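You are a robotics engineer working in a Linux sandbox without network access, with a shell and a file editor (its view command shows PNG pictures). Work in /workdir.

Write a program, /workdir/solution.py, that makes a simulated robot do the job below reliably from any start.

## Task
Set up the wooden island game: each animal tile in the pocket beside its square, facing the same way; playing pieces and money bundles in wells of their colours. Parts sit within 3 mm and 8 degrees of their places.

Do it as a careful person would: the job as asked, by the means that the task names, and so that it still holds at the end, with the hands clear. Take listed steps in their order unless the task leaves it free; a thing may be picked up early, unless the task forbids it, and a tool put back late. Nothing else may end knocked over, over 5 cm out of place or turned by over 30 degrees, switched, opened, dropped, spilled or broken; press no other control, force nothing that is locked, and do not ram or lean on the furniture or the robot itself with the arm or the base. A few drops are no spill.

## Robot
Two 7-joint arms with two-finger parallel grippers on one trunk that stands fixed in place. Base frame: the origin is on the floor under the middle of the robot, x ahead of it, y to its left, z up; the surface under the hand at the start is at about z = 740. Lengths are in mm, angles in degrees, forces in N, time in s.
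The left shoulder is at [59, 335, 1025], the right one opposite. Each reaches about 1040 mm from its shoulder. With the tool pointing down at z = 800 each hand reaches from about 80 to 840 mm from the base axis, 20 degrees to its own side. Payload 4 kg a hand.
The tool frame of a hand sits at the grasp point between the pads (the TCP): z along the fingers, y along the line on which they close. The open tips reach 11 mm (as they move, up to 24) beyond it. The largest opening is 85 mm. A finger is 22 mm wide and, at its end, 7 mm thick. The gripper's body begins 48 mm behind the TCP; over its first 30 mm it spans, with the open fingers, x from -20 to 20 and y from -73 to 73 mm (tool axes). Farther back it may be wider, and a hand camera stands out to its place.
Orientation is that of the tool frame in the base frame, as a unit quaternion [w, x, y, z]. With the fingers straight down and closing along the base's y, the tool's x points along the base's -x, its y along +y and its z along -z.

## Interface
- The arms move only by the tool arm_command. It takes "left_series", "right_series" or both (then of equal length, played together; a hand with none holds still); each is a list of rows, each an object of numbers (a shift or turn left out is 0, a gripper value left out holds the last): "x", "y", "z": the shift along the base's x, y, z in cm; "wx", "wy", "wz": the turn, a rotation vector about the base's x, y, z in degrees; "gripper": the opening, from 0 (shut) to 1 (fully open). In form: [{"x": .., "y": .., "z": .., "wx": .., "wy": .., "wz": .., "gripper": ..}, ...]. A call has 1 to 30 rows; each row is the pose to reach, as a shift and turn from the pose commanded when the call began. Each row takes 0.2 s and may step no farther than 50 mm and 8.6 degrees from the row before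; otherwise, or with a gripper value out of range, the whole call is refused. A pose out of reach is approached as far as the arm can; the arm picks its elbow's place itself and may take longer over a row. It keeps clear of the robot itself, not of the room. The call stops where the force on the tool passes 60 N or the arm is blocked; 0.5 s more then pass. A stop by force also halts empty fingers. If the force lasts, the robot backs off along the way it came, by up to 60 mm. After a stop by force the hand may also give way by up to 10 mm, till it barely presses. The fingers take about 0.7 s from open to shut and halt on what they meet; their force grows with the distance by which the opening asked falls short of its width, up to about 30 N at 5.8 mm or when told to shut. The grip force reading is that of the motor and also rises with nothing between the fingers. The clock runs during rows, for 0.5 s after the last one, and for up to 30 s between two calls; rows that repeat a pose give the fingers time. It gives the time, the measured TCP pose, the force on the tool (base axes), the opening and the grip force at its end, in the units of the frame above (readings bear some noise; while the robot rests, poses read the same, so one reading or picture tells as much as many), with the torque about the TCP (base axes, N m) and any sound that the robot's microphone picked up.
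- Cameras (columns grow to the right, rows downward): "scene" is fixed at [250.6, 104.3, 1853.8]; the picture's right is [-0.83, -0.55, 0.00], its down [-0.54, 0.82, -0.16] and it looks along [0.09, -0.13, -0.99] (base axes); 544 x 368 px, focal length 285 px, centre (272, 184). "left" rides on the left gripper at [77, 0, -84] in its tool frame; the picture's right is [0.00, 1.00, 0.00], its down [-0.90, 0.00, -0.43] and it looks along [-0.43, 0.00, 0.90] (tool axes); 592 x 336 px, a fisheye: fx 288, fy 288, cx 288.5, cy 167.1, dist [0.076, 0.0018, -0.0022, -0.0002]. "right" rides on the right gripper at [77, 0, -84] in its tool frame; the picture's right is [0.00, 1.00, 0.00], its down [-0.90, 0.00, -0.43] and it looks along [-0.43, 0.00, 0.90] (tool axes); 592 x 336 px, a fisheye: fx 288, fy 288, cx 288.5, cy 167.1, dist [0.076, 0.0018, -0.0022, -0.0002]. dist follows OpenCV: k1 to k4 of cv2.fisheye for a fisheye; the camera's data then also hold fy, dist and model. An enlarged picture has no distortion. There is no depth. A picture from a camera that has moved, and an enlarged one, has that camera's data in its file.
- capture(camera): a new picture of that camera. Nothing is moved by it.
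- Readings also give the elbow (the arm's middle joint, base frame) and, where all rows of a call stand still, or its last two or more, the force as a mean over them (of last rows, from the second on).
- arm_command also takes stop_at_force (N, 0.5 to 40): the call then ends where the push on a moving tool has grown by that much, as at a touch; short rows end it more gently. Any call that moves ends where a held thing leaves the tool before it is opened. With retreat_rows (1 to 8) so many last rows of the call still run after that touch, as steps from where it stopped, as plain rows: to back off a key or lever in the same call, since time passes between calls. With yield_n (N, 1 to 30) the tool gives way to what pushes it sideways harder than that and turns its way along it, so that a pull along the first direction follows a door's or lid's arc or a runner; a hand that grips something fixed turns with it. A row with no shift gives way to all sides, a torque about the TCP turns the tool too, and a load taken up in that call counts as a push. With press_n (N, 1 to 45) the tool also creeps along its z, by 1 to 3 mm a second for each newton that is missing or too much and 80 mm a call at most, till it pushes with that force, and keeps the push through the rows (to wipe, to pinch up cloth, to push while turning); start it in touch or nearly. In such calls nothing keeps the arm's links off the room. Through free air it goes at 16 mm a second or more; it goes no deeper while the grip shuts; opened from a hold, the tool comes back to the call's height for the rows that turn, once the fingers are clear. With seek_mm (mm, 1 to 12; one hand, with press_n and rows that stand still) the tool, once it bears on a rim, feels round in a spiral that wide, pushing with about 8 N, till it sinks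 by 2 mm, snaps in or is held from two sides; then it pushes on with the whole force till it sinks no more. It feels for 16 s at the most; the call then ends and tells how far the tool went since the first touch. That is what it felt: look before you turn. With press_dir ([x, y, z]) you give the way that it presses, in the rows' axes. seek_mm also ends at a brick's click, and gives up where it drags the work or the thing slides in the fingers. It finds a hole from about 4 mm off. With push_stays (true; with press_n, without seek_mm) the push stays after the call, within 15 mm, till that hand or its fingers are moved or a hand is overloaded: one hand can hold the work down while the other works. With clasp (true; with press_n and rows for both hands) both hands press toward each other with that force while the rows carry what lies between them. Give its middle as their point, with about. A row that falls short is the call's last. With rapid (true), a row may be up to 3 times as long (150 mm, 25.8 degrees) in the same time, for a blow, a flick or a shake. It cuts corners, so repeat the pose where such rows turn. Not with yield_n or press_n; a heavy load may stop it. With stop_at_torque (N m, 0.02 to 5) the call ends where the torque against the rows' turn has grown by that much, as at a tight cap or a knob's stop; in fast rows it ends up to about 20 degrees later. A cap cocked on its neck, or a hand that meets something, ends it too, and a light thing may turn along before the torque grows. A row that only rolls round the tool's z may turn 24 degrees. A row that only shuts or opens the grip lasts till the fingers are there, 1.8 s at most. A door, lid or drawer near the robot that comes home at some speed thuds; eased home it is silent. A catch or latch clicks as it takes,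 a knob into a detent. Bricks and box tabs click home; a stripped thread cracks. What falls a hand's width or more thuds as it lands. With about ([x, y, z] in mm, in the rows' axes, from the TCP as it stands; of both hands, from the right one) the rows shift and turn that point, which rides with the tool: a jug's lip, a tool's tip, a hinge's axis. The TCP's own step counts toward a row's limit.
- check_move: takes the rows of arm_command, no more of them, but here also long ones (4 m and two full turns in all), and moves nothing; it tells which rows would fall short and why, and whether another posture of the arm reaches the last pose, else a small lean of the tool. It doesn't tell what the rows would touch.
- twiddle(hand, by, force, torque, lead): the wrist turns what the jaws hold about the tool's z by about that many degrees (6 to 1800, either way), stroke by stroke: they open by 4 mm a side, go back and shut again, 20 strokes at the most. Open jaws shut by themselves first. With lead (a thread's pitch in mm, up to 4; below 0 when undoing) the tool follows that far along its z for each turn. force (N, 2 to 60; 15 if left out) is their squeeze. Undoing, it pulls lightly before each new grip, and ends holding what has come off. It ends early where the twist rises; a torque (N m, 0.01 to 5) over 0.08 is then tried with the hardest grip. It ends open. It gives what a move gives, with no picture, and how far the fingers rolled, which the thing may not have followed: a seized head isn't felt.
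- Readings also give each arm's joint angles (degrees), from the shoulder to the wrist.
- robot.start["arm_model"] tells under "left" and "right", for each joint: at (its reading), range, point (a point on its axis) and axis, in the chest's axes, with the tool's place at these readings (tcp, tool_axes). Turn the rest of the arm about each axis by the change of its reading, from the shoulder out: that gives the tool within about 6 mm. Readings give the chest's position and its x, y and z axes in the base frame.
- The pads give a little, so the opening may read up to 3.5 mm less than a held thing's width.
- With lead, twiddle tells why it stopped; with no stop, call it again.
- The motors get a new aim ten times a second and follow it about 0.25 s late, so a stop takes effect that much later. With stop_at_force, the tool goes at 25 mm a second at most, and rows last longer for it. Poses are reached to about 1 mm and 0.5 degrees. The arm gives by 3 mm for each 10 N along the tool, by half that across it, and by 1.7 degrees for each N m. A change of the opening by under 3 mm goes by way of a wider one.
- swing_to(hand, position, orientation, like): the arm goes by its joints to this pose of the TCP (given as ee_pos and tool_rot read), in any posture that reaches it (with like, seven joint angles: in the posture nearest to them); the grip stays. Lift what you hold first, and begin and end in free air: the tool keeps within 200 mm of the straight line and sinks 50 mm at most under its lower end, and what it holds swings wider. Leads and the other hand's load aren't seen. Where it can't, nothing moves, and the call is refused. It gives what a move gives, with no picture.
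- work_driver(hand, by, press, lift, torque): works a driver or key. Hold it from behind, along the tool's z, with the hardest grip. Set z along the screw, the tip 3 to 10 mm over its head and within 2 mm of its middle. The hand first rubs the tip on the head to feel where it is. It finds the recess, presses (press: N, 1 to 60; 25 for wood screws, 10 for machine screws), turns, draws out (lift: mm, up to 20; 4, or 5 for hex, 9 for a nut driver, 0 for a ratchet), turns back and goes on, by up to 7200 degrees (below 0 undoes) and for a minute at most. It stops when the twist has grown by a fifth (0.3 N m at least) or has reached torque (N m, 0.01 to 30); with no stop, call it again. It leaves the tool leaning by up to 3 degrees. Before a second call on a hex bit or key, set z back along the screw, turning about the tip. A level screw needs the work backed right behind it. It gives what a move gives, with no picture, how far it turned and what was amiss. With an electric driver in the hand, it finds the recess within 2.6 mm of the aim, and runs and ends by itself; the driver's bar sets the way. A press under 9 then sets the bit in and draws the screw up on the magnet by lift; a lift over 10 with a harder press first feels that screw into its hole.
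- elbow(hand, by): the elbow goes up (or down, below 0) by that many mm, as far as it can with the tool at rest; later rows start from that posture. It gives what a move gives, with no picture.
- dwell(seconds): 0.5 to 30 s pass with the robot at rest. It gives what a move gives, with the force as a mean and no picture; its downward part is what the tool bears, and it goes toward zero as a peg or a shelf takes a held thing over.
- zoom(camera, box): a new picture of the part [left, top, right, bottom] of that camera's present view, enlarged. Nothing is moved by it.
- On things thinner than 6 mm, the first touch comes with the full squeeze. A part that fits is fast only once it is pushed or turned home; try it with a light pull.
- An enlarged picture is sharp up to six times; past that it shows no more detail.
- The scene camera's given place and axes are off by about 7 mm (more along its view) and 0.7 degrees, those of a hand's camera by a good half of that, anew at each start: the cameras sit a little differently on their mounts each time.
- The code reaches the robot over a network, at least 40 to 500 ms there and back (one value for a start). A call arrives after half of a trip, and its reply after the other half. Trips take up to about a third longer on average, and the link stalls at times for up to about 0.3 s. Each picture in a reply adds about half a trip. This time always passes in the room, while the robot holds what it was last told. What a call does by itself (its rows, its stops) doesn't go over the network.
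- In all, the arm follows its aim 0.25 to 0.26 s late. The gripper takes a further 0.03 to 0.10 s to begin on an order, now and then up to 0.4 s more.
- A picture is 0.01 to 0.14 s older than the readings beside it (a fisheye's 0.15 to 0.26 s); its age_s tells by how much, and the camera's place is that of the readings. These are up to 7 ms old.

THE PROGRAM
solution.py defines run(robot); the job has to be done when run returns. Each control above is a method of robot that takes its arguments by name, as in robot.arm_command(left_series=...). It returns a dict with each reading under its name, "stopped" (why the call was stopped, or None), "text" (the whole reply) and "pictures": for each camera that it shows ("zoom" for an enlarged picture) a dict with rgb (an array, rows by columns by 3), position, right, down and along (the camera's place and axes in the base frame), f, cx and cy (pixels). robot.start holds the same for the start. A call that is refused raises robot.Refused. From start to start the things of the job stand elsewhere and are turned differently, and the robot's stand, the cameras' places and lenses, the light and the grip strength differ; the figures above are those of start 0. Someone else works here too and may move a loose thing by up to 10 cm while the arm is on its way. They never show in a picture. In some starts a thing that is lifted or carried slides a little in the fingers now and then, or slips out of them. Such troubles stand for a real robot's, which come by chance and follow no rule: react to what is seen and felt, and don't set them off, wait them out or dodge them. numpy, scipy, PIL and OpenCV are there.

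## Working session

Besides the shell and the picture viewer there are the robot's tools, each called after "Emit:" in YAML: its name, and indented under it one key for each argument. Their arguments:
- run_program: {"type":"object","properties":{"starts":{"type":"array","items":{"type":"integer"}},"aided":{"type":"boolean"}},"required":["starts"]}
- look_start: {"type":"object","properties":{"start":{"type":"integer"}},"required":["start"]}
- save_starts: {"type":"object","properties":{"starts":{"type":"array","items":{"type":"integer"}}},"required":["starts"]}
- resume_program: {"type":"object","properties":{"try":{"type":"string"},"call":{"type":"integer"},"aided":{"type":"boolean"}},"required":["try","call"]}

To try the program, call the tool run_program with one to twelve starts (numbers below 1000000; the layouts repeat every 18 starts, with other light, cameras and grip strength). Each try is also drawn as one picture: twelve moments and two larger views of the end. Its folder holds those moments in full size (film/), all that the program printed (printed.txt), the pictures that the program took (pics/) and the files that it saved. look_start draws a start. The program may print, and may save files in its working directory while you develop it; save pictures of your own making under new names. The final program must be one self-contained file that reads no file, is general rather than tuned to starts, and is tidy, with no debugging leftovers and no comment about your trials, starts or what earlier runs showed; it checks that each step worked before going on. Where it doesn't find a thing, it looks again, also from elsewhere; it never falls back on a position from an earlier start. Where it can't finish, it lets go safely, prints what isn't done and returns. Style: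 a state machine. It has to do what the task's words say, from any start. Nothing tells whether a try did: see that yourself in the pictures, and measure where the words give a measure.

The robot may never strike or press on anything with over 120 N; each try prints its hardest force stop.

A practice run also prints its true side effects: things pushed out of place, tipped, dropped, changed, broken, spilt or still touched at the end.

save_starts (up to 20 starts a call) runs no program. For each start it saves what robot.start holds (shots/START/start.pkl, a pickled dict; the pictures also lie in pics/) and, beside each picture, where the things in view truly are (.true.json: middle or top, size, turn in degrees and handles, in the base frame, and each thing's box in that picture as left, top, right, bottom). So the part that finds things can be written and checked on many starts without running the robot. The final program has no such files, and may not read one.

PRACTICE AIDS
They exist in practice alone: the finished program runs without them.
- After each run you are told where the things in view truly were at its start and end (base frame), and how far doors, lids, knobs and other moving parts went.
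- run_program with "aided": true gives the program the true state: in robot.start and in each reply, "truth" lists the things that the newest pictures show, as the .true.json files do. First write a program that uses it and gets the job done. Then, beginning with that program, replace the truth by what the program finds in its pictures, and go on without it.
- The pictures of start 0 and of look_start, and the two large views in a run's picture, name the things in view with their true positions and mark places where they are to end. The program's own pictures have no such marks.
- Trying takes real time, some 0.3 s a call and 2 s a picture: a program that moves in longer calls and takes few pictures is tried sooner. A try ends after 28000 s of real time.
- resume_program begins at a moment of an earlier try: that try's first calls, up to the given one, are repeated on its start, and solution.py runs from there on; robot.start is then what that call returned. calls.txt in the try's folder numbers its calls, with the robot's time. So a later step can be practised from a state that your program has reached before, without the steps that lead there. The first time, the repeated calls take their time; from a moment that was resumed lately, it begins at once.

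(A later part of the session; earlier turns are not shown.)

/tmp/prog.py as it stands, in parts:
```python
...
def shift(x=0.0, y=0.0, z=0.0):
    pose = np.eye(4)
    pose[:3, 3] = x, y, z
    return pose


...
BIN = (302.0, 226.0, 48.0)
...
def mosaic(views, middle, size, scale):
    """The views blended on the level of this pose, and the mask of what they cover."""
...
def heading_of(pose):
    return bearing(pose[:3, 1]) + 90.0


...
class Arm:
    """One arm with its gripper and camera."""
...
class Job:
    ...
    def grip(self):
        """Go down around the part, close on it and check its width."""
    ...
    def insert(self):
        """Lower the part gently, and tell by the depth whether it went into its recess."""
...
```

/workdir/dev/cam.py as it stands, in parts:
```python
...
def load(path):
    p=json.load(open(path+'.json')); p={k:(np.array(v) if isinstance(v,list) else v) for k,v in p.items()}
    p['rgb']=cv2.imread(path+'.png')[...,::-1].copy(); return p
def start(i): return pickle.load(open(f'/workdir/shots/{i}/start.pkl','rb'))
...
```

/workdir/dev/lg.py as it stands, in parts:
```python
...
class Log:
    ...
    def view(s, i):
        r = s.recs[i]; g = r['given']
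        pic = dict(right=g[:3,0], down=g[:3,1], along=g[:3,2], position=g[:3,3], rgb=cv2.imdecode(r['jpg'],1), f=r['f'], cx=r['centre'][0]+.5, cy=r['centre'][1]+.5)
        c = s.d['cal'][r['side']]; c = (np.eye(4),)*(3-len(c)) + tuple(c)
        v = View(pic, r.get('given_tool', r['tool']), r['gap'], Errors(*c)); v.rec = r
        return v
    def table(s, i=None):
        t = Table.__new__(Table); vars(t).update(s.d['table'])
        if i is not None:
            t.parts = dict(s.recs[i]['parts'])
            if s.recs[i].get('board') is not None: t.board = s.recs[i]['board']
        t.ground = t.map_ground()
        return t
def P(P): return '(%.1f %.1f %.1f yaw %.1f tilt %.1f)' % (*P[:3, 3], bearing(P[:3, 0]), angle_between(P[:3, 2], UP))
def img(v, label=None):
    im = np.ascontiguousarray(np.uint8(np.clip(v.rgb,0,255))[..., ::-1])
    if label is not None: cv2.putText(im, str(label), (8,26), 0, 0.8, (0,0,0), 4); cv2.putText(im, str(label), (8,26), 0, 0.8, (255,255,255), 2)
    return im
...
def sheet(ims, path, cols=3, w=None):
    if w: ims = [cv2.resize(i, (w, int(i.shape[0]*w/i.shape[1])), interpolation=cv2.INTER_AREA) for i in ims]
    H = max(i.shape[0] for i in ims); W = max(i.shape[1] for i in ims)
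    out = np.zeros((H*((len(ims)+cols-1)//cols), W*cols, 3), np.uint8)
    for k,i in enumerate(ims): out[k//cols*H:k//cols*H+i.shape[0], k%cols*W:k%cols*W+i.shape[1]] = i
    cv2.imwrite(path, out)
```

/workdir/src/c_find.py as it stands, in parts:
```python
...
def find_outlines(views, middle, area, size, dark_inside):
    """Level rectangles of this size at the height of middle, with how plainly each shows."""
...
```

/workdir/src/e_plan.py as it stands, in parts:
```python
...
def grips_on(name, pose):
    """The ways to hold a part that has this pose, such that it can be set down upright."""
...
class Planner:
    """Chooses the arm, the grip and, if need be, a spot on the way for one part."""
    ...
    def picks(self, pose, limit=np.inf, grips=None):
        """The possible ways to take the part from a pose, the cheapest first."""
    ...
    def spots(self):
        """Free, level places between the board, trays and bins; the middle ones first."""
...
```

```bash
cd /workdir; grep -v "rows\|swing\|boardfit\|found\|view\|RELEASE\|INSPECT\|INSERT\|ALIGN\|CARRY\|GRIP\|  SEATED\|track\|  IN " runs/011_start8/printed.txt | cut -c1-170
```

```text
   0.0 SURVEY None try None #0 real 0
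  46.2 CALIBRATE None try None #26 real 91
  74.1    cal [0.2 -3.6 -1.6 0.2 0.1 -0.1] (413.0 120.2 756.4 yaw 0.1 tilt 0.0) 0.22
 101.2    cal [3.5 -1.4 -5.8 0.1 0.1 0.0] (413.2 119.5 755.7 yaw -0.1 tilt 0.0) 0.24
 101.2    cal [0.2 -3.6 -1.6 0.2 0.1 -0.1] (413.0 120.2 756.4 yaw 0.1 tilt 0.0) 0.22
 101.2    cal [3.5 -1.4 -5.8 0.1 0.1 0.0] (413.2 119.5 755.7 yaw -0.1 tilt 0.0) 0.24
 101.2    board (413.1 119.9 756.0 yaw -0.0 tilt 0.0) trays ['(414.0 432.0 749.0 yaw 0.0 tilt 0.0)', '(416.0 -192.0 749.0 yaw 0.0 tilt 0.0)'] bins ['(648.0 -386.0 788.0 y
 101.2 TAKE_STOCK None try None #48 real 236
 101.2    STOCK missing ['blue playing piece'] bad [('green playing piece', 'err [1.0 -2.8 -8.5]')]
 101.2 APPROACH grey heron tile try 1 #48 real 414
 101.2    plan left head 270 pitch 0 [0.0 0.0 18.3] w 54.0 gap 67.0 cost 2.2 final 2.0s
 145.9    plan left head 270 pitch 0 [0.0 0.0 18.3] w 54.0 gap 67.0 cost 1.4 final 0.7s
 169.8 APPROACH green turtle tile try 1 #68 real 480
 169.8    plan right head 0 pitch 0 [0.0 0.0 20.7] w 40.0 gap 53.0 cost 1.5 final 0.8s
 183.9    plan right head 0 pitch 0 [0.0 0.0 20.7] w 40.0 gap 53.0 cost 0.7 final 0.8s
 205.7 APPROACH black hen tile try 1 #88 real 530
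 205.7    plan left head 180 pitch 0 [0.0 -0.0 20.7] w 40.0 gap 53.0 cost 2.5 final 0.7s
 221.9    plan left head 180 pitch 0 [0.0 -0.0 20.7] w 40.0 gap 53.0 cost 1.7 final 0.5s
 228.6    CHECK left hand would fall short: row 14, 15, 16, 17, 18, 19, 20 (row 14: joint 6, 7 at its end (1 is at the shoulder); short by 5.0 mm and 39.0 degrees; anothe
 237.1    TEXT ['heard: thud']
 237.1 RECOVER black hen tile try 1 #100 real 568
 239.0 FIND_AGAIN black hen tile try 1 #102 real 570
 242.2 APPROACH black hen tile try 2 #105 real 577
 242.2    plan left head 90 pitch 0 [-0.0 0.0 18.3] w 54.0 gap 67.0 cost 1.9 final 0.8s
 255.5    plan left head 90 pitch 0 [-0.0 0.0 18.3] w 54.0 gap 67.0 cost 1.1 final 0.8s
 277.9 APPROACH blue whale tile try 1 #125 real 619
 277.9    plan right head 0 pitch 15 [-2.2 0.0 22.8] w 40.0 gap 53.0 cost 3.4 final 0.6s
 291.7    plan right head 0 pitch 15 [-2.2 0.0 22.8] w 40.0 gap 53.0 cost 2.6 final 0.4s
 313.4 APPROACH red beetle tile try 1 #145 real 662
 313.4    plan NONE 0.4s
 313.4 FIND_AGAIN red beetle tile try 4 #145 real 663
 323.4 APPROACH yellow fish tile try 1 #150 real 676
 323.4    plan NONE 0.4s
 323.4 FIND_AGAIN yellow fish tile try 4 #150 real 676
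 329.8 APPROACH purple squid tile try 1 #153 real 685
 329.8    plan right head 0 pitch 0 [0.0 0.0 20.7] w 40.0 gap 53.0 cost 1.9 final 1.0s
 341.8    plan right head 0 pitch 0 [0.0 0.0 20.7] w 40.0 gap 53.0 cost 1.1 final 0.7s
 367.1 APPROACH orange carp tile try 1 #173 real 731
 367.1    plan left head 0 pitch 0 [0.0 0.0 20.7] w 40.0 gap 53.0 cost 1.4 final 0.6s
 379.1    plan left head 0 pitch 0 [0.0 0.0 20.7] w 40.0 gap 53.0 cost 0.7 final 0.6s
 402.2 APPROACH teal starfish tile try 1 #193 real 776
 402.2    plan left head 270 pitch -15 [0.0 -1.6 20.5] w 54.0 gap 67.0 cost 3.6 final 0.8s
 411.1    plan left head 270 pitch -15 [0.0 -1.6 20.5] w 54.0 gap 67.0 cost 2.9 final 0.6s
 436.6 APPROACH beige crab tile try 1 #212 real 829
 436.6    plan left head 0 pitch 0 [0.0 0.0 20.7] w 40.0 gap 53.0 cost 3.1 final 0.8s
 447.5    plan left head 0 pitch 0 [0.0 0.0 20.7] w 40.0 gap 53.0 cost 2.3 final 0.6s
 474.4 APPROACH brown snail tile try 1 #232 real 884
 474.4    plan left head 90 pitch 0 [-0.0 0.0 18.3] w 54.0 gap 67.0 cost 2.1 final 0.8s
 489.5    plan left head 90 pitch 0 [-0.0 0.0 18.3] w 54.0 gap 67.0 cost 1.3 final 0.5s
 514.8 APPROACH pink moth tile try 1 #252 real 933
 514.8    plan left head 0 pitch -15 [2.2 0.0 22.8] w 40.0 gap 53.0 cost 3.3 final 0.8s
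 523.1    plan left head 0 pitch -15 [2.2 0.0 22.8] w 40.0 gap 53.0 cost 2.5 final 1.2s
 544.5 APPROACH yellow playing piece try 1 #271 real 980
 544.5    plan left head 0 pitch 65 [-19.0 -0.0 1.2] w 18.0 gap 31.0 cost 5.8 RELAY (410.0 -150.0 769.5 yaw -90.0 tilt 0.0) 6.0s
 555.4    plan left head -0 pitch 65 [-19.0 0.0 1.2] w 18.0 gap 25.0 cost 6.7 RELAY (410.0 -150.0 769.5 yaw -90.0 tilt 0.0) 3.1s
 577.5 SET_DOWN yellow playing piece try 1 #284 real 1043
 583.9 APPROACH yellow playing piece try 1.5 #288 real 1053
 583.9    plan right head 60 pitch 0 [-0.0 0.0 7.9] w 18.0 gap 31.0 cost 1.6 final 1.5s
 597.4    plan right head 0 pitch 0 [0.0 0.0 7.9] w 18.0 gap 31.0 cost 0.8 final 0.9s
 622.8 APPROACH red beetle tile try 5 #308 real 1112
 622.8    plan NONE 1.0s
 622.8 FIND_AGAIN red beetle tile try 5 #308 real 1113
 630.4 APPROACH yellow fish tile try 5 #313 real 1126
 630.4    plan NONE 0.5s
 630.4 FIND_AGAIN yellow fish tile try 5 #313 real 1127
 636.8 APPROACH green playing piece try 1 #316 real 1139
 636.8    plan right head 90 pitch 0 [-0.0 0.0 7.9] w 18.0 gap 31.0 cost 3.1 final 0.6s
 648.8    plan right head 90 pitch 0 [-0.0 0.0 7.9] w 18.0 gap 31.0 cost 2.3 final 0.4s
 672.8 APPROACH red playing piece try 1 #335 real 1183
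 672.8    plan right head 120 pitch 15 [1.3 -2.3 9.9] w 18.0 gap 31.0 cost 2.7 final 2.0s
 682.3    plan right head 120 pitch 15 [1.3 -2.3 9.9] w 18.0 gap 31.0 cost 1.9 final 0.9s
 706.2 SEARCH blue playing piece try 1 #354 real 1229
 837.0 SEARCH blue playing piece try 3 #402 real 1465
 852.1 APPROACH blue playing piece try 3 #405 real 1481
 852.1    plan left head -0 pitch 90 [-17.6 0.0 -10.0] w 18.0 gap 31.0 cost 2.1 RELAY (410.0 -150.0 758.0 yaw 99.7 tilt 90.0) 0.8s
 863.6    plan left head 30 pitch 15 [-2.3 -1.3 9.9] w 18.0 gap 31.0 cost 2.5 final 1.1s
 877.8    STOP #414 arm_command stopped in row 19 (left hand): the held thing left the tool; the commanded pose is now the measured one
 877.8 RECOVER blue playing piece try 3 #414 real 1510
 880.0 FIND_AGAIN blue playing piece try 3 #416 real 1511
 883.0 APPROACH blue playing piece try 4 #419 real 1521
 883.0    plan right head 0 pitch 65 [-19.0 -0.0 1.2] w 18.0 gap 31.0 cost 6.0 RELAY (410.0 400.0 769.5 yaw 90.0 tilt 0.0) 6.6s
 905.4    plan right head -0 pitch 65 [-19.0 0.1 1.2] w 18.0 gap 31.0 cost 6.8 RELAY (610.0 0.0 760.5 yaw 120.0 tilt 0.0) 1.7s
 919.6 APPROACH blue playing piece try 5 #431 real 1565
 919.6    plan right head -0 pitch 65 [-19.0 0.1 1.2] w 18.0 gap 31.0 cost 6.1 RELAY (410.0 400.0 769.5 yaw 90.0 tilt 0.0) 4.5s
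 927.8    plan right head 0 pitch 65 [-19.0 -0.1 1.2] w 18.0 gap 31.0 cost 7.9 RELAY (610.0 0.0 760.5 yaw 120.0 tilt 0.0) 1.6s
 945.1 SET_DOWN blue playing piece try 5 #441 real 1608
 950.5 APPROACH red beetle tile try 6 #445 real 1616
 950.5    plan NONE 0.4s
 950.5 FIND_AGAIN red beetle tile try 6 #445 real 1616
 960.4 APPROACH yellow fish tile try 6 #450 real 1628
 960.4    plan NONE 0.9s
 960.4 FIND_AGAIN yellow fish tile try 6 #450 real 1629
 971.8 APPROACH green money bundle try 1 #455 real 1641
 971.8    plan right head 90 pitch 0 [-0.0 0.0 12.2] w 72.0 gap 85.0 cost 2.7 final 0.6s
 982.6    plan right head 90 pitch 0 [-0.0 0.0 12.2] w 72.0 gap 85.0 cost 1.9 final 0.4s
1005.0    MISS green money bundle [0.1 0.3 2.3 -0.2 0.3 -0.1]
1011.3    MISS green money bundle [0.5 1.4 2.9 -0.2 0.2 0.1]
1021.2 APPROACH purple money bundle try 1 #484 real 1723
1021.2    plan right head 90 pitch 0 [-0.0 0.0 12.2] w 72.0 gap 85.0 cost 2.3 final 0.8s
1028.2    plan right head 90 pitch 0 [-0.0 0.0 12.2] w 72.0 gap 85.0 cost 1.5 final 0.8s
1050.3 APPROACH pink money bundle try 1 #503 real 1779
1050.3    plan left head 270 pitch 0 [0.0 0.0 12.2] w 72.0 gap 85.0 cost 1.9 final 0.8s
1062.0    plan left head 270 pitch 0 [0.0 0.0 12.2] w 72.0 gap 85.0 cost 1.1 final 0.8s
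1086.4 APPROACH blue money bundle try 1 #523 real 1834
1086.4    plan left head 270 pitch 0 [0.0 0.0 12.2] w 72.0 gap 85.0 cost 2.4 final 0.9s
1095.1    plan left head 270 pitch 0 [0.0 0.0 12.2] w 72.0 gap 85.0 cost 1.6 final 0.8s
1112.5 SET_ASIDE blue money bundle try 1 #536 real 1875
1112.5    plan left head 270 pitch 0 [0.0 0.0 12.2] w 72.0 gap 85.0 cost 1.6 RELAY (410.0 425.0 757.0 yaw 0.1 tilt 0.0) 0.1s
1117.8 SET_DOWN blue money bundle try 1 #540 real 1886
1124.6 APPROACH blue money bundle try 1.5 #544 real 1894
1124.6    plan left head 270 pitch 15 [0.0 0.4 14.5] w 72.0 gap 85.0 cost 1.7 final 0.6s
1131.8 FIND_AGAIN blue money bundle try 1.5 #549 real 1904
1165.8 SEARCH blue money bundle try 1.5 #560 real 1952
1186.7 APPROACH blue money bundle try 1.5 #567 real 1982
1186.7    plan left head 270 pitch 0 [0.0 0.0 12.2] w 72.0 gap 85.0 cost 1.6 final 0.8s
1197.5 FIND_AGAIN blue money bundle try 1.5 #571 real 1999
1235.5 SEARCH blue money bundle try 1.5 #584 real 2049
1381.1 SEARCH blue money bundle try 3.5 #631 real 2275
1512.9 APPROACH blue playing piece try 5.5 #677 real 2466
1512.9    plan right head 120 pitch 15 [1.3 -2.3 9.9] w 18.0 gap 31.0 cost 3.1 final 2.3s
1530.8    plan right head 120 pitch 15 [1.3 -2.3 9.9] w 18.0 gap 31.0 cost 2.3 final 1.1s
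1554.4 APPROACH red beetle tile try 7 #696 real 2513
1554.4    plan NONE 0.4s
1554.4 FIND_AGAIN red beetle tile try 7 #696 real 2514
1562.3 APPROACH yellow fish tile try 7 #701 real 2523
1562.3    plan NONE 0.2s
1562.3 FIND_AGAIN yellow fish tile try 7 #701 real 2523
1574.0 SEARCH blue money bundle try 5.5 #706 real 2535
1699.0 APPROACH red beetle tile try 8 #753 real 2708
1699.0    plan NONE 0.4s
1699.0 FIND_AGAIN red beetle tile try 8 #753 real 2708
Stopped: dev time cap
1704.7 FINISH red beetle tile try 8 #755 real 2711
Not done: the yellow fish tile was not seen in its place.
Not done: the red beetle tile was not seen in its place.
Not done: the blue money bundle was not seen in its place.
1705.5 END done 17 tries {'black hen tile': 2, 'yellow fish tile': 7, 'red beetle tile': 8, 'blue playing piece': 5.5, 'yellow playing piece': 1.5, 'blue money bundle': 6
```

```bash
cd /workdir; cat > dev/p1.py <<'EOF'
import sys; sys.path.insert(0,'/workdir/dev')
from lg import *
L=Log('runs/011_start8'); 
idx=[i for i,r in enumerate(L.recs) if r['name']=='red beetle tile']
print(idx)
T=L.table(idx[0]+1)
class R: start=pickle.load(open('/workdir/shots/8/start.pkl','rb'))
arms=[Arm(R,'right'),Arm(R,'left')]
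print([P(p) for p in T.bins],[P(p) for p in T.trays])
for n,p in T.parts.items(): print(n,P(p))
for name in ('red beetle tile','yellow fish tile'):
    if name not in T.parts: T.parts[name]=L.table(idx[0]-1).parts[name]
    pl=Planner(T,arms,name,[])
    pose=T.parts[name]
    print(name,P(pose),len(pl.picks(pose)), len(pl.spots()))
    for g in grips_on(name,pose)[:0]:
        pass
    for m in pl.picks(pose)[:10]: print(m.arm.side, heading_of(m.grip.tool), m.cost)
ims=[img(L.view(i),i) for i in idx[:3]]+[img(L.view(i),i) for i,r in enumerate(L.recs) if r['name']=='yellow fish tile'][:3]
sheet(ims,'pics/s1.png',3,520)
EOF
python3 dev/p1.py
```

```text
[28, 53, 82, 141]
['(648.0 -386.0 788.0 yaw 0.0 tilt 0.0)', '(358.0 -400.0 788.0 yaw 0.0 tilt 0.0)'] ['(414.0 432.0 749.0 yaw 0.0 tilt 0.0)', '(416.0 -192.0 749.0 yaw 0.0 tilt 0.0)']
green playing piece (455.0 -264.8 760.5 yaw -0.0 tilt 0.0)
green money bundle (685.0 -229.7 745.9 yaw -170.2 tilt 18.5)
purple money bundle (668.6 -146.5 748.4 yaw -56.7 tilt 7.0)
red playing piece (583.0 -132.4 769.5 yaw 0.0 tilt 0.0)
green turtle tile (288.3 112.0 758.5 yaw -0.0 tilt 0.0)
grey heron tile (413.3 -65.1 758.5 yaw 90.0 tilt 0.0)
purple squid tile (478.1 -167.8 758.9 yaw -57.4 tilt 2.3)
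orange carp tile (346.7 393.1 757.9 yaw 0.0 tilt 0.8)
pink moth tile (410.0 569.6 748.3 yaw 8.8 tilt 0.7)
blue whale tile (288.3 174.0 758.5 yaw -0.0 tilt 0.0)
brown snail tile (298.1 567.6 749.8 yaw -4.6 tilt 0.8)
teal starfish tile (230.0 462.7 756.0 yaw 93.1 tilt 0.9)
beige crab tile (425.9 392.9 756.4 yaw -3.1 tilt 0.4)
pink money bundle (502.7 405.9 757.0 yaw 63.4 tilt 0.0)
yellow playing piece (631.4 387.8 748.5 yaw -174.4 tilt 90.2)
blue money bundle (675.1 340.1 748.0 yaw 113.3 tilt 0.0)
black hen tile (413.3 304.9 758.5 yaw -90.0 tilt 0.0)
red beetle tile (294.9 -361.6 747.9 yaw 90.0 tilt 0.5)
red beetle tile (294.9 -361.6 747.9 yaw 90.0 tilt 0.5) 0 4
yellow fish tile (440.3 -360.3 748.0 yaw -154.9 tilt 0.7) 0 4
```

View /workdir/pics/s1.png

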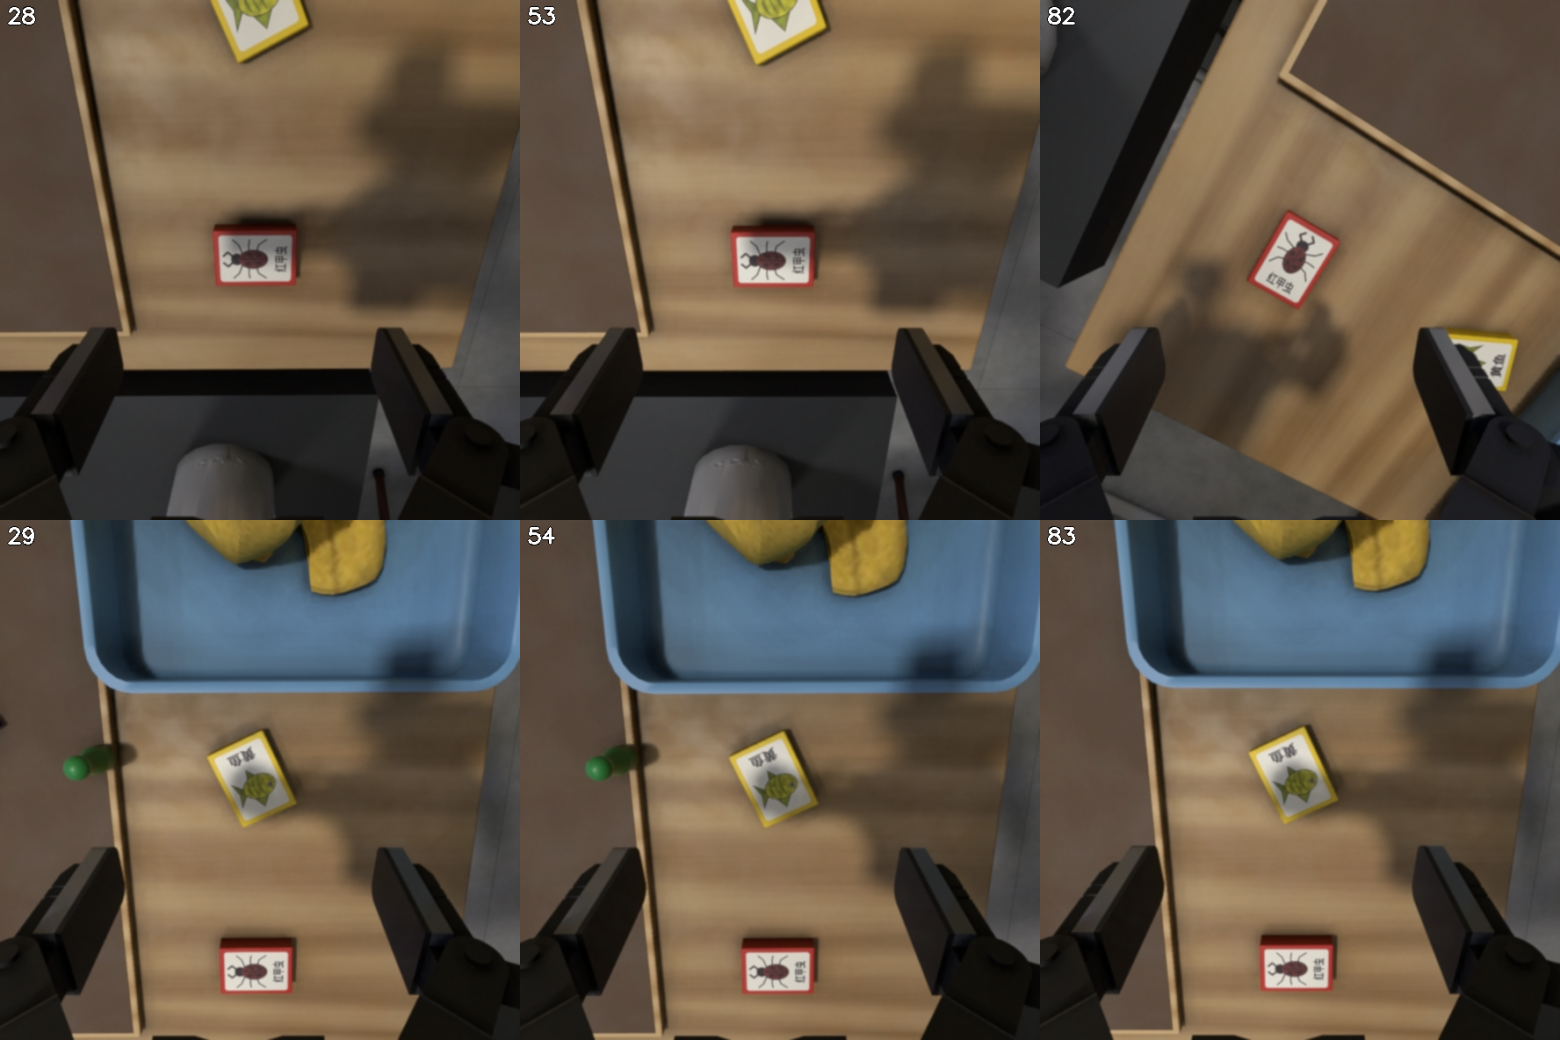

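```bash
cd /workdir; for s in 3 6 7 8 10 13 15 16; do echo $s; grep "  board " runs/011_start$s/printed.txt | sed 's/ tilt 0.0//g' | cut -c1-230; grep STOCK runs/011_start$s/printed.txt | grep missing; done
```

```text
3
 113.9    board (412.5 70.0 756.0 yaw -0.1) trays ['(414.0 -242.0 749.0 yaw 0.0)', '(412.0 382.0 749.0 yaw 0.0)'] bins ['(648.0 -438.0 788.0 yaw 0.0)', '(646.0 578.0 788.0 yaw 0.0)'] 12 [('[2.0 2.0 1.8 -0.1 0.1 0.2]', array([0.93,
 113.9    STOCK missing [] bad []
6
 107.0    board (512.9 -29.7 756.1 yaw -0.0) trays ['(514.0 -342.0 749.1 yaw 0.0)', '(514.0 282.0 749.1 yaw 0.0)'] bins ['(748.0 478.0 788.1 yaw 0.0)', '(748.0 -536.0 788.1 yaw 0.0)'] 12 [('[-0.2 0.2 -8.0 -0.0 0.0 0.2]', array([0.
 107.0    STOCK missing ['blue playing piece'] bad []
7
 110.9    board (412.9 19.8 755.6 yaw 0.3) trays ['(414.0 -292.0 748.6 yaw 0.0)', '(414.0 332.0 748.6 yaw 0.0)'] bins ['(648.0 -488.0 787.6 yaw 0.0)', '(647.7 526.1 787.6 yaw 2.0)'] 12 [('[-2.1 -0.3 0.4 -0.2 0.1 -0.4]', array([0.9
 110.9    STOCK missing ['blue whale tile'] bad [('blue playing piece', 'err [-65.6 -101.6 -2.9]')]
8
 101.2    board (413.1 119.9 756.0 yaw -0.0) trays ['(414.0 432.0 749.0 yaw 0.0)', '(416.0 -192.0 749.0 yaw 0.0)'] bins ['(648.0 -386.0 788.0 yaw 0.0)', '(358.0 -400.0 788.0 yaw 0.0)'] 12 [('[3.5 -1.4 -5.8 0.1 0.1 0.0]', array([1.
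 101.2    STOCK missing ['blue playing piece'] bad [('green playing piece', 'err [1.0 -2.8 -8.5]')]
10
 113.5    board (412.9 -29.7 755.4 yaw 0.2) trays ['(414.0 -342.0 748.4 yaw 0.0)', '(414.0 282.0 748.4 yaw 0.0)'] bins ['(648.0 478.0 787.4 yaw 0.0)', '(650.0 -536.0 787.4 yaw 0.0)'] 12 [('[-0.1 -2.1 14.5 0.3 -0.2 -0.1]', array([0
 113.5    STOCK missing [] bad []
13
 110.1    board (513.1 69.6 755.9 yaw -0.3) trays ['(514.0 382.0 748.9 yaw 0.0)', '(512.0 -244.0 748.9 yaw 0.0)'] bins ['(748.0 -438.0 787.9 yaw 0.0)', '(748.0 574.0 787.9 yaw 0.0)'] 12 [('[-1.1 -0.0 6.6 -0.4 -0.5 0.3]', array([0.
 110.1    STOCK missing [] bad []
15
 114.1    board (412.7 20.2 755.8 yaw 0.3) trays ['(414.0 -292.0 748.8 yaw 0.0)', '(412.0 332.0 748.8 yaw 0.0)'] bins ['(648.0 -486.0 787.8 yaw 0.0)', '(645.7 526.0 787.8 yaw 2.0)'] 12 [('[-3.3 -0.0 2.6 0.2 0.2 -0.6]', array([1.  
 114.1    STOCK missing ['blue whale tile'] bad []
16
 112.3    board (412.9 119.8 755.6 yaw 0.2) trays ['(414.0 -192.0 748.6 yaw 0.0)', '(414.0 432.0 748.6 yaw 0.0)'] bins ['(648.0 -384.0 787.6 yaw 0.0)', '(356.0 -398.0 787.6 yaw 0.0)'] 12 [('[-1.0 -1.0 -6.0 0.2 0.3 -0.2]', array([0
 112.3    STOCK missing ['blue whale tile', 'black hen tile', 'blue playing piece', 'blue money bundle'] bad [('green playing piece', 'err [-32.9 153.8 -2.9]')]
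```

```bash
cd /workdir; cat > /tmp/s.py <<'EOF'
import cv2, numpy as np, glob
ims=[]
for s in range(18):
    f=glob.glob(f'/workdir/shots/{s}/pics/*scene.png')[0]
    im=cv2.imread(f)[40:330,100:470]
    cv2.putText(im,str(s),(5,20),0,0.7,(255,255,255),2)
    ims.append(im)
rows=[np.hstack(ims[i:i+6]) for i in range(0,18,6)]
cv2.imwrite('/workdir/pics/s1.png',np.vstack(rows))
EOF
python3 /tmp/s.py
```

```text
(no output)
```

View /workdir/pics/s1.png

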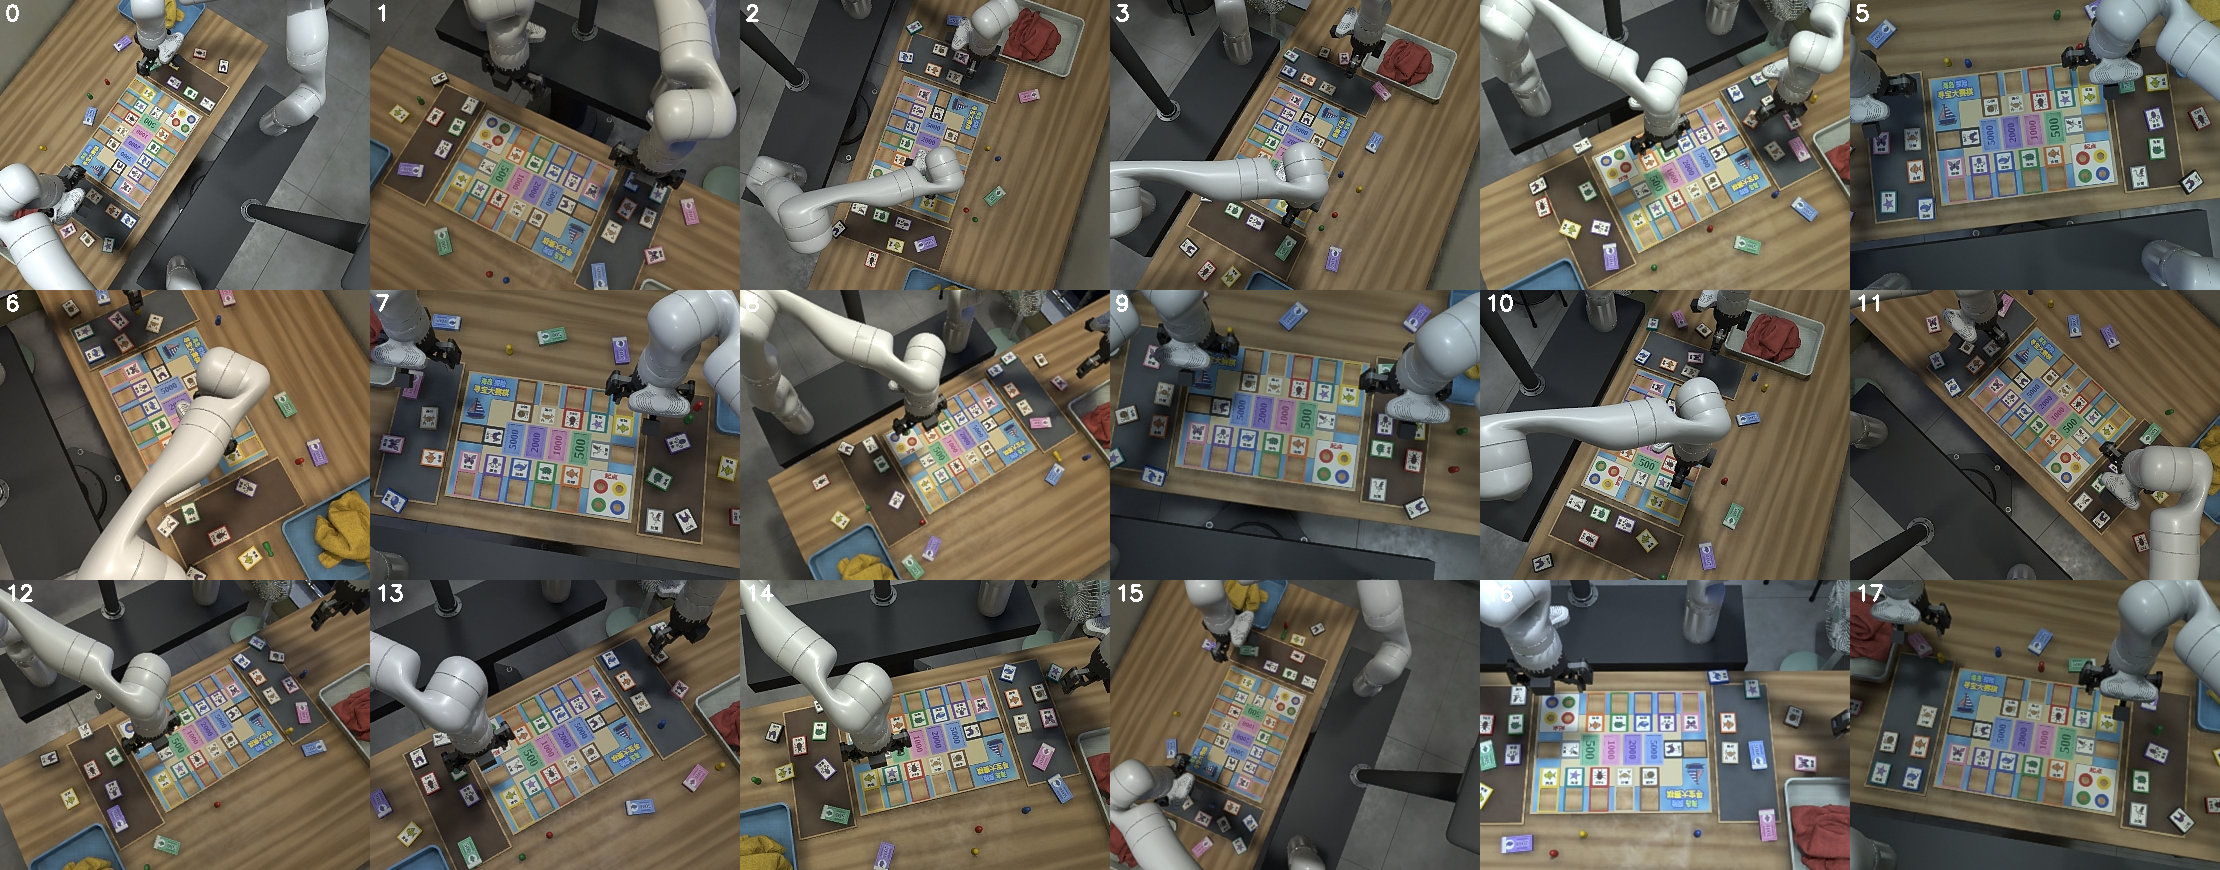

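```bash
cd /workdir; cat > dev/p2.py <<'EOF'
import sys; sys.path.insert(0,'/workdir/dev')
from lg import *
out=[]
for s in (8,16,3,6):
    L=Log(f'runs/011_start{s}')
    n=next(i for i,r in enumerate(L.recs) if r['board'] is not None)
    views=[L.view(i) for i in range(n)]
    T=L.table(n)
    mid=shift(540,0,T.level+48)
    log,seen=mosaic(views,mid,(860,1700),0.5)
    im=np.uint8(np.clip(np.exp(log)-6,0,255))[...,::-1].copy()
    im[~seen]=0
    res=find_outlines(views,mid,(860,1700),BIN,False)
    print(s,n,[(round(float(a),2),P(p)) for a,p in res[:5]])
    out.append(im)
sheet(out,'pics/s1.png',2)
EOF
python3 dev/p2.py
```

```text
8 14 [(1.0, '(648.0 -386.0 788.0 yaw 0.0 tilt 0.0)'), (0.84, '(358.0 -400.0 788.0 yaw 0.0 tilt 0.0)'), (0.81, '(426.0 150.0 788.0 yaw 0.0 tilt 0.0)'), (0.76, '(427.0 -142.1 788.0 yaw -2.0 tilt 0.0)'), (0.75, '(452.2 422.7 788.0 yaw -28.0 tilt 0.0)')]
16 14 [(1.0, '(648.0 -384.0 787.6 yaw 0.0 tilt 0.0)'), (0.88, '(426.0 150.0 787.6 yaw 0.0 tilt 0.0)'), (0.84, '(356.0 -398.0 787.6 yaw 0.0 tilt 0.0)'), (0.73, '(434.0 412.2 787.6 yaw -26.0 tilt 0.0)'), (0.7, '(450.4 -119.2 787.6 yaw -30.0 tilt 0.0)')]
3 14 [(1.0, '(648.0 -438.0 788.0 yaw 0.0 tilt 0.0)'), (0.95, '(646.0 578.0 788.0 yaw 0.0 tilt 0.0)'), (0.93, '(426.0 162.0 788.0 yaw 0.0 tilt 0.0)'), (0.76, '(439.8 397.4 788.0 yaw 22.0 tilt 0.0)'), (0.72, '(416.5 -276.4 788.0 yaw 22.0 tilt 0.0)')]
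6 14 [(1.0, '(748.0 478.0 788.1 yaw 0.0 tilt 0.0)'), (1.0, '(748.0 -536.0 788.1 yaw 0.0 tilt 0.0)'), (0.89, '(470.0 -530.0 788.1 yaw 0.0 tilt 0.0)'), (0.85, '(518.2 -176.9 788.1 yaw 2.0 tilt 0.0)'), (0.84, '(516.5 70.9 788.1 yaw -2.0 tilt 0.0)')]
```

View /workdir/pics/s1.png

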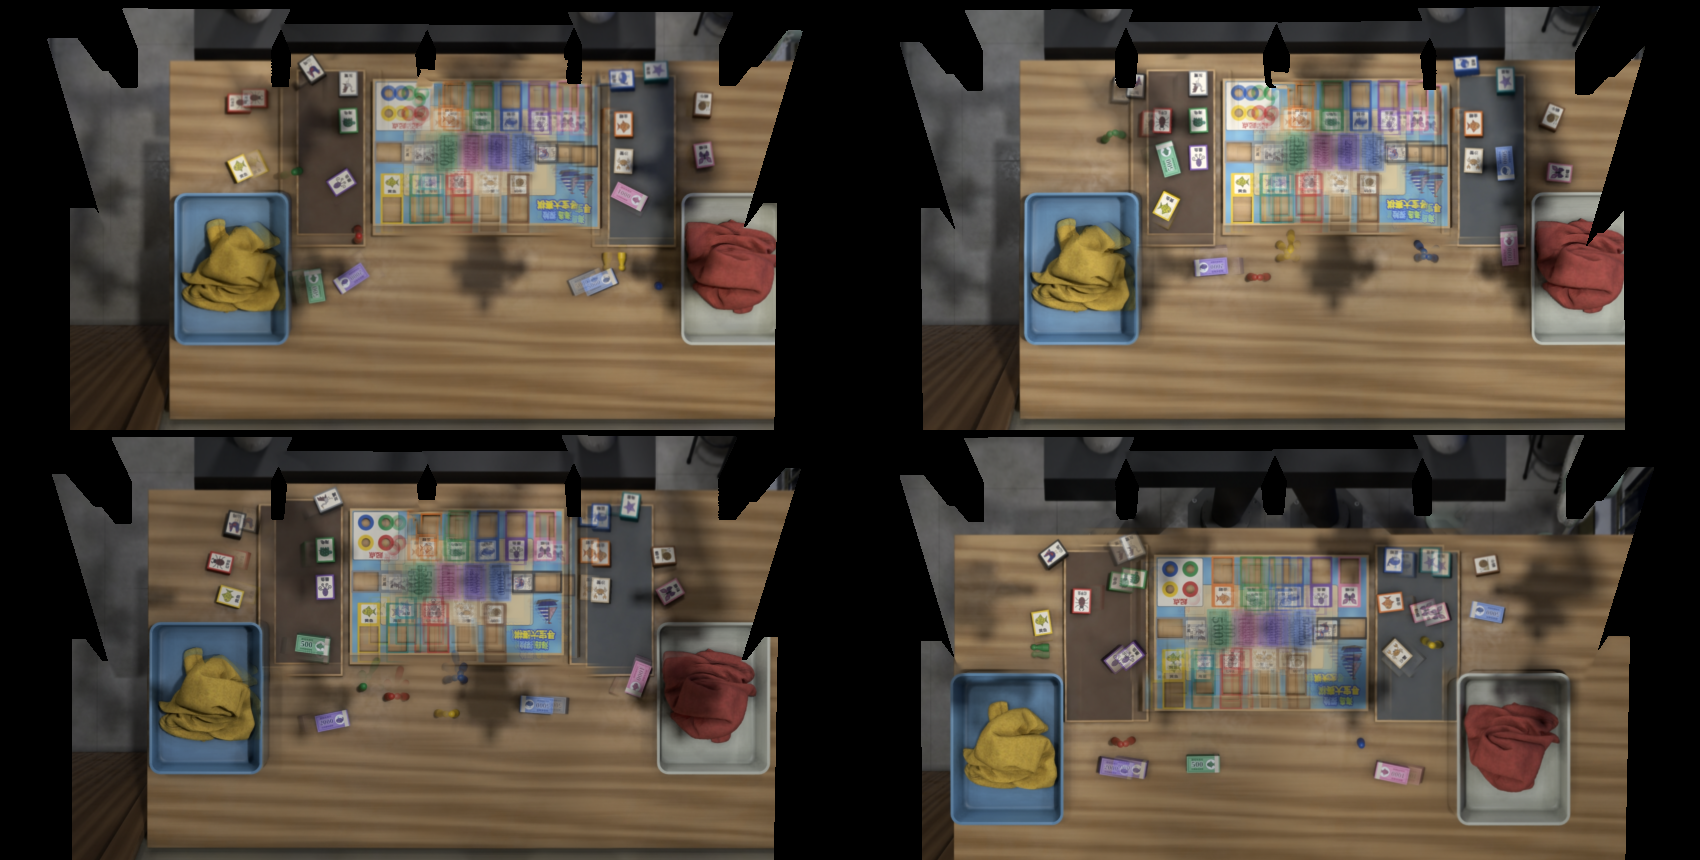

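```bash
cd /workdir; awk '$1>=1086 && $1<=1240' runs/011_start8/printed.txt | grep -v "rows\|swing" | cut -c1-170
```

```text
1086.4    view 94 left f 552 j [13.0 37.5 -31.5 109.7 31.8 39.9 26.8]
1086.4    boardfit (413.2 119.8 756.0 yaw -0.0 tilt 0.0) 0.91 0.89 227
1086.4    SEATED pink money bundle 
1086.4 APPROACH blue money bundle try 1 #523 real 1834
1086.4    plan left head 270 pitch 0 [0.0 0.0 12.2] w 72.0 gap 85.0 cost 2.4 final 0.9s
1095.1    view 95 left f 497 j [-10.0 55.4 -19.6 64.2 18.1 63.1 -33.2]
1095.1    track blue money bundle (676.4 339.9 748.7 yaw 114.3 tilt 2.1) [-0.3 0.0 0.7 0.0 2.1 1.0] 0.67 1.00 
1095.1    plan left head 270 pitch 0 [0.0 0.0 12.2] w 72.0 gap 85.0 cost 1.6 final 0.8s
1095.1 GRIP blue money bundle try 1 #528 real 1853
1106.3 CARRY blue money bundle try 1 #532 real 1862
1111.4 ALIGN blue money bundle try 1 #534 real 1870
1112.5    view 96 left f 416 j [-11.0 42.2 -45.1 117.8 47.3 40.2 24.4]
1112.5    track blue money bundle NONE
1112.5    track blue money bundle NONE
1112.5 SET_ASIDE blue money bundle try 1 #536 real 1875
1112.5    plan left head 270 pitch 0 [0.0 0.0 12.2] w 72.0 gap 85.0 cost 1.6 RELAY (410.0 425.0 757.0 yaw 0.1 tilt 0.0) 0.1s
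1112.5 CARRY blue money bundle try 1 #536 real 1875
1116.7 ALIGN blue money bundle try 1 #538 real 1881
1117.8    view 97 left f 416 j [-47.7 42.4 -47.0 120.4 50.5 39.7 55.9]
1117.8    track blue money bundle NONE
1117.8    track blue money bundle NONE
1117.8 SET_DOWN blue money bundle try 1 #540 real 1886
1122.5 RELEASE blue money bundle try 0.5 #542 real 1892
1124.6 APPROACH blue money bundle try 1.5 #544 real 1894
1124.6    plan left head 270 pitch 15 [0.0 0.4 14.5] w 72.0 gap 85.0 cost 1.7 final 0.6s
1131.8    view 98 left f 512 j [-45.1 33.5 -25.3 114.4 -0.5 40.8 113.1]
1131.8    track blue money bundle NONE
1131.8 FIND_AGAIN blue money bundle try 1.5 #549 real 1904
1136.8    view 99 left f 424 j [-44.3 25.7 -25.8 111.5 -0.4 49.4 110.4]
1136.8    found black hen tile (413.2 304.9 760.1 yaw -90.1 tilt 1.1) 0.98 0.80 err [0.2 -0.1 2.1]
1152.3    view 100 left f 424 j [-25.3 12.8 -20.6 115.1 20.0 49.7 -77.1]
1152.3    found pink moth tile (289.1 297.9 759.3 yaw -0.0 tilt 0.3) 0.96 1.00 err [1.1 -0.1 1.3]
1152.3    found black hen tile (413.4 306.8 761.8 yaw -90.2 tilt 0.2) 0.99 1.00 err [0.4 1.8 3.8]
1165.8    view 101 left f 424 j [-35.0 21.4 -19.2 132.7 12.3 15.8 6.2]
1165.8 SEARCH blue money bundle try 1.5 #560 real 1952
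1175.8    view 102 left f 417 j [-94.6 -5.9 -28.0 134.8 -36.4 46.1 91.2]
1186.7    view 103 left f 417 j [-50.1 14.0 -22.1 114.6 -13.0 31.3 39.4]
1186.7    found blue money bundle (413.7 434.0 780.6 yaw -3.5 tilt 17.0) 0.64 0.86 
1186.7 APPROACH blue money bundle try 1.5 #567 real 1982
1186.7    plan left head 270 pitch 0 [0.0 0.0 12.2] w 72.0 gap 85.0 cost 1.6 final 0.8s
1197.5    view 104 left f 467 j [-21.5 34.2 -22.5 107.0 28.3 57.8 76.9]
1197.5    track blue money bundle NONE
1197.5 FIND_AGAIN blue money bundle try 1.5 #571 real 1999
1206.9    view 105 left f 424 j [-45.0 26.9 -26.4 109.6 1.1 50.8 113.2]
1223.1    view 106 left f 423 j [-27.4 13.6 -21.6 114.2 20.5 49.8 -76.1]
1223.1    found pink moth tile (289.3 298.2 759.4 yaw -0.1 tilt 0.3) 0.96 1.00 err [1.3 0.2 1.4]
1223.1    found black hen tile (413.6 307.1 762.0 yaw -90.2 tilt 0.2) 0.99 1.00 err [0.6 2.1 4.0]
1235.5    view 107 left f 424 j [-35.4 21.7 -17.7 131.7 8.9 16.3 10.9]
1235.5 SEARCH blue money bundle try 1.5 #584 real 2049
```

```bash
cd /workdir; cat > dev/p3.py <<'EOF'
import sys; sys.path.insert(0,'/workdir/dev')
from lg import *
L=Log('runs/011_start8')
ims=[img(L.view(i),i) for i in (95,96,98,99,101)]
T=L.table(95)
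f=T.faces['blue money bundle']
ims.append(cv2.resize(np.uint8(np.clip(np.exp(f)-6,0,255))[...,::-1],None,fx=7,fy=7))
print(T.face_merits, L.d['cal']['left'][2])
sheet(ims,'pics/s1.png',3,520)
EOF
python3 dev/p3.py; grep "blue money" runs/011_start8/printed.txt | grep found | head
```

```text
{'green money bundle': np.float64(2.1084393306797464), 'purple money bundle': np.float64(2.478679932576345), 'pink money bundle': np.float64(1.3260009467745788), 'blue money bundle': np.float64(2.704657968934256)} [1.04 1.01 0.95]
 101.2    found blue money bundle (675.5 339.9 748.0 yaw 113.3 tilt 0.0) 0.99 1.00 
 101.2    found blue money bundle (675.1 340.1 748.0 yaw 113.3 tilt 0.0) 1.00 1.00 
 555.4    found blue money bundle (676.3 340.2 748.0 yaw 113.3 tilt 0.0) 1.00 0.85 
1186.7    found blue money bundle (413.7 434.0 780.6 yaw -3.5 tilt 17.0) 0.64 0.86 
```

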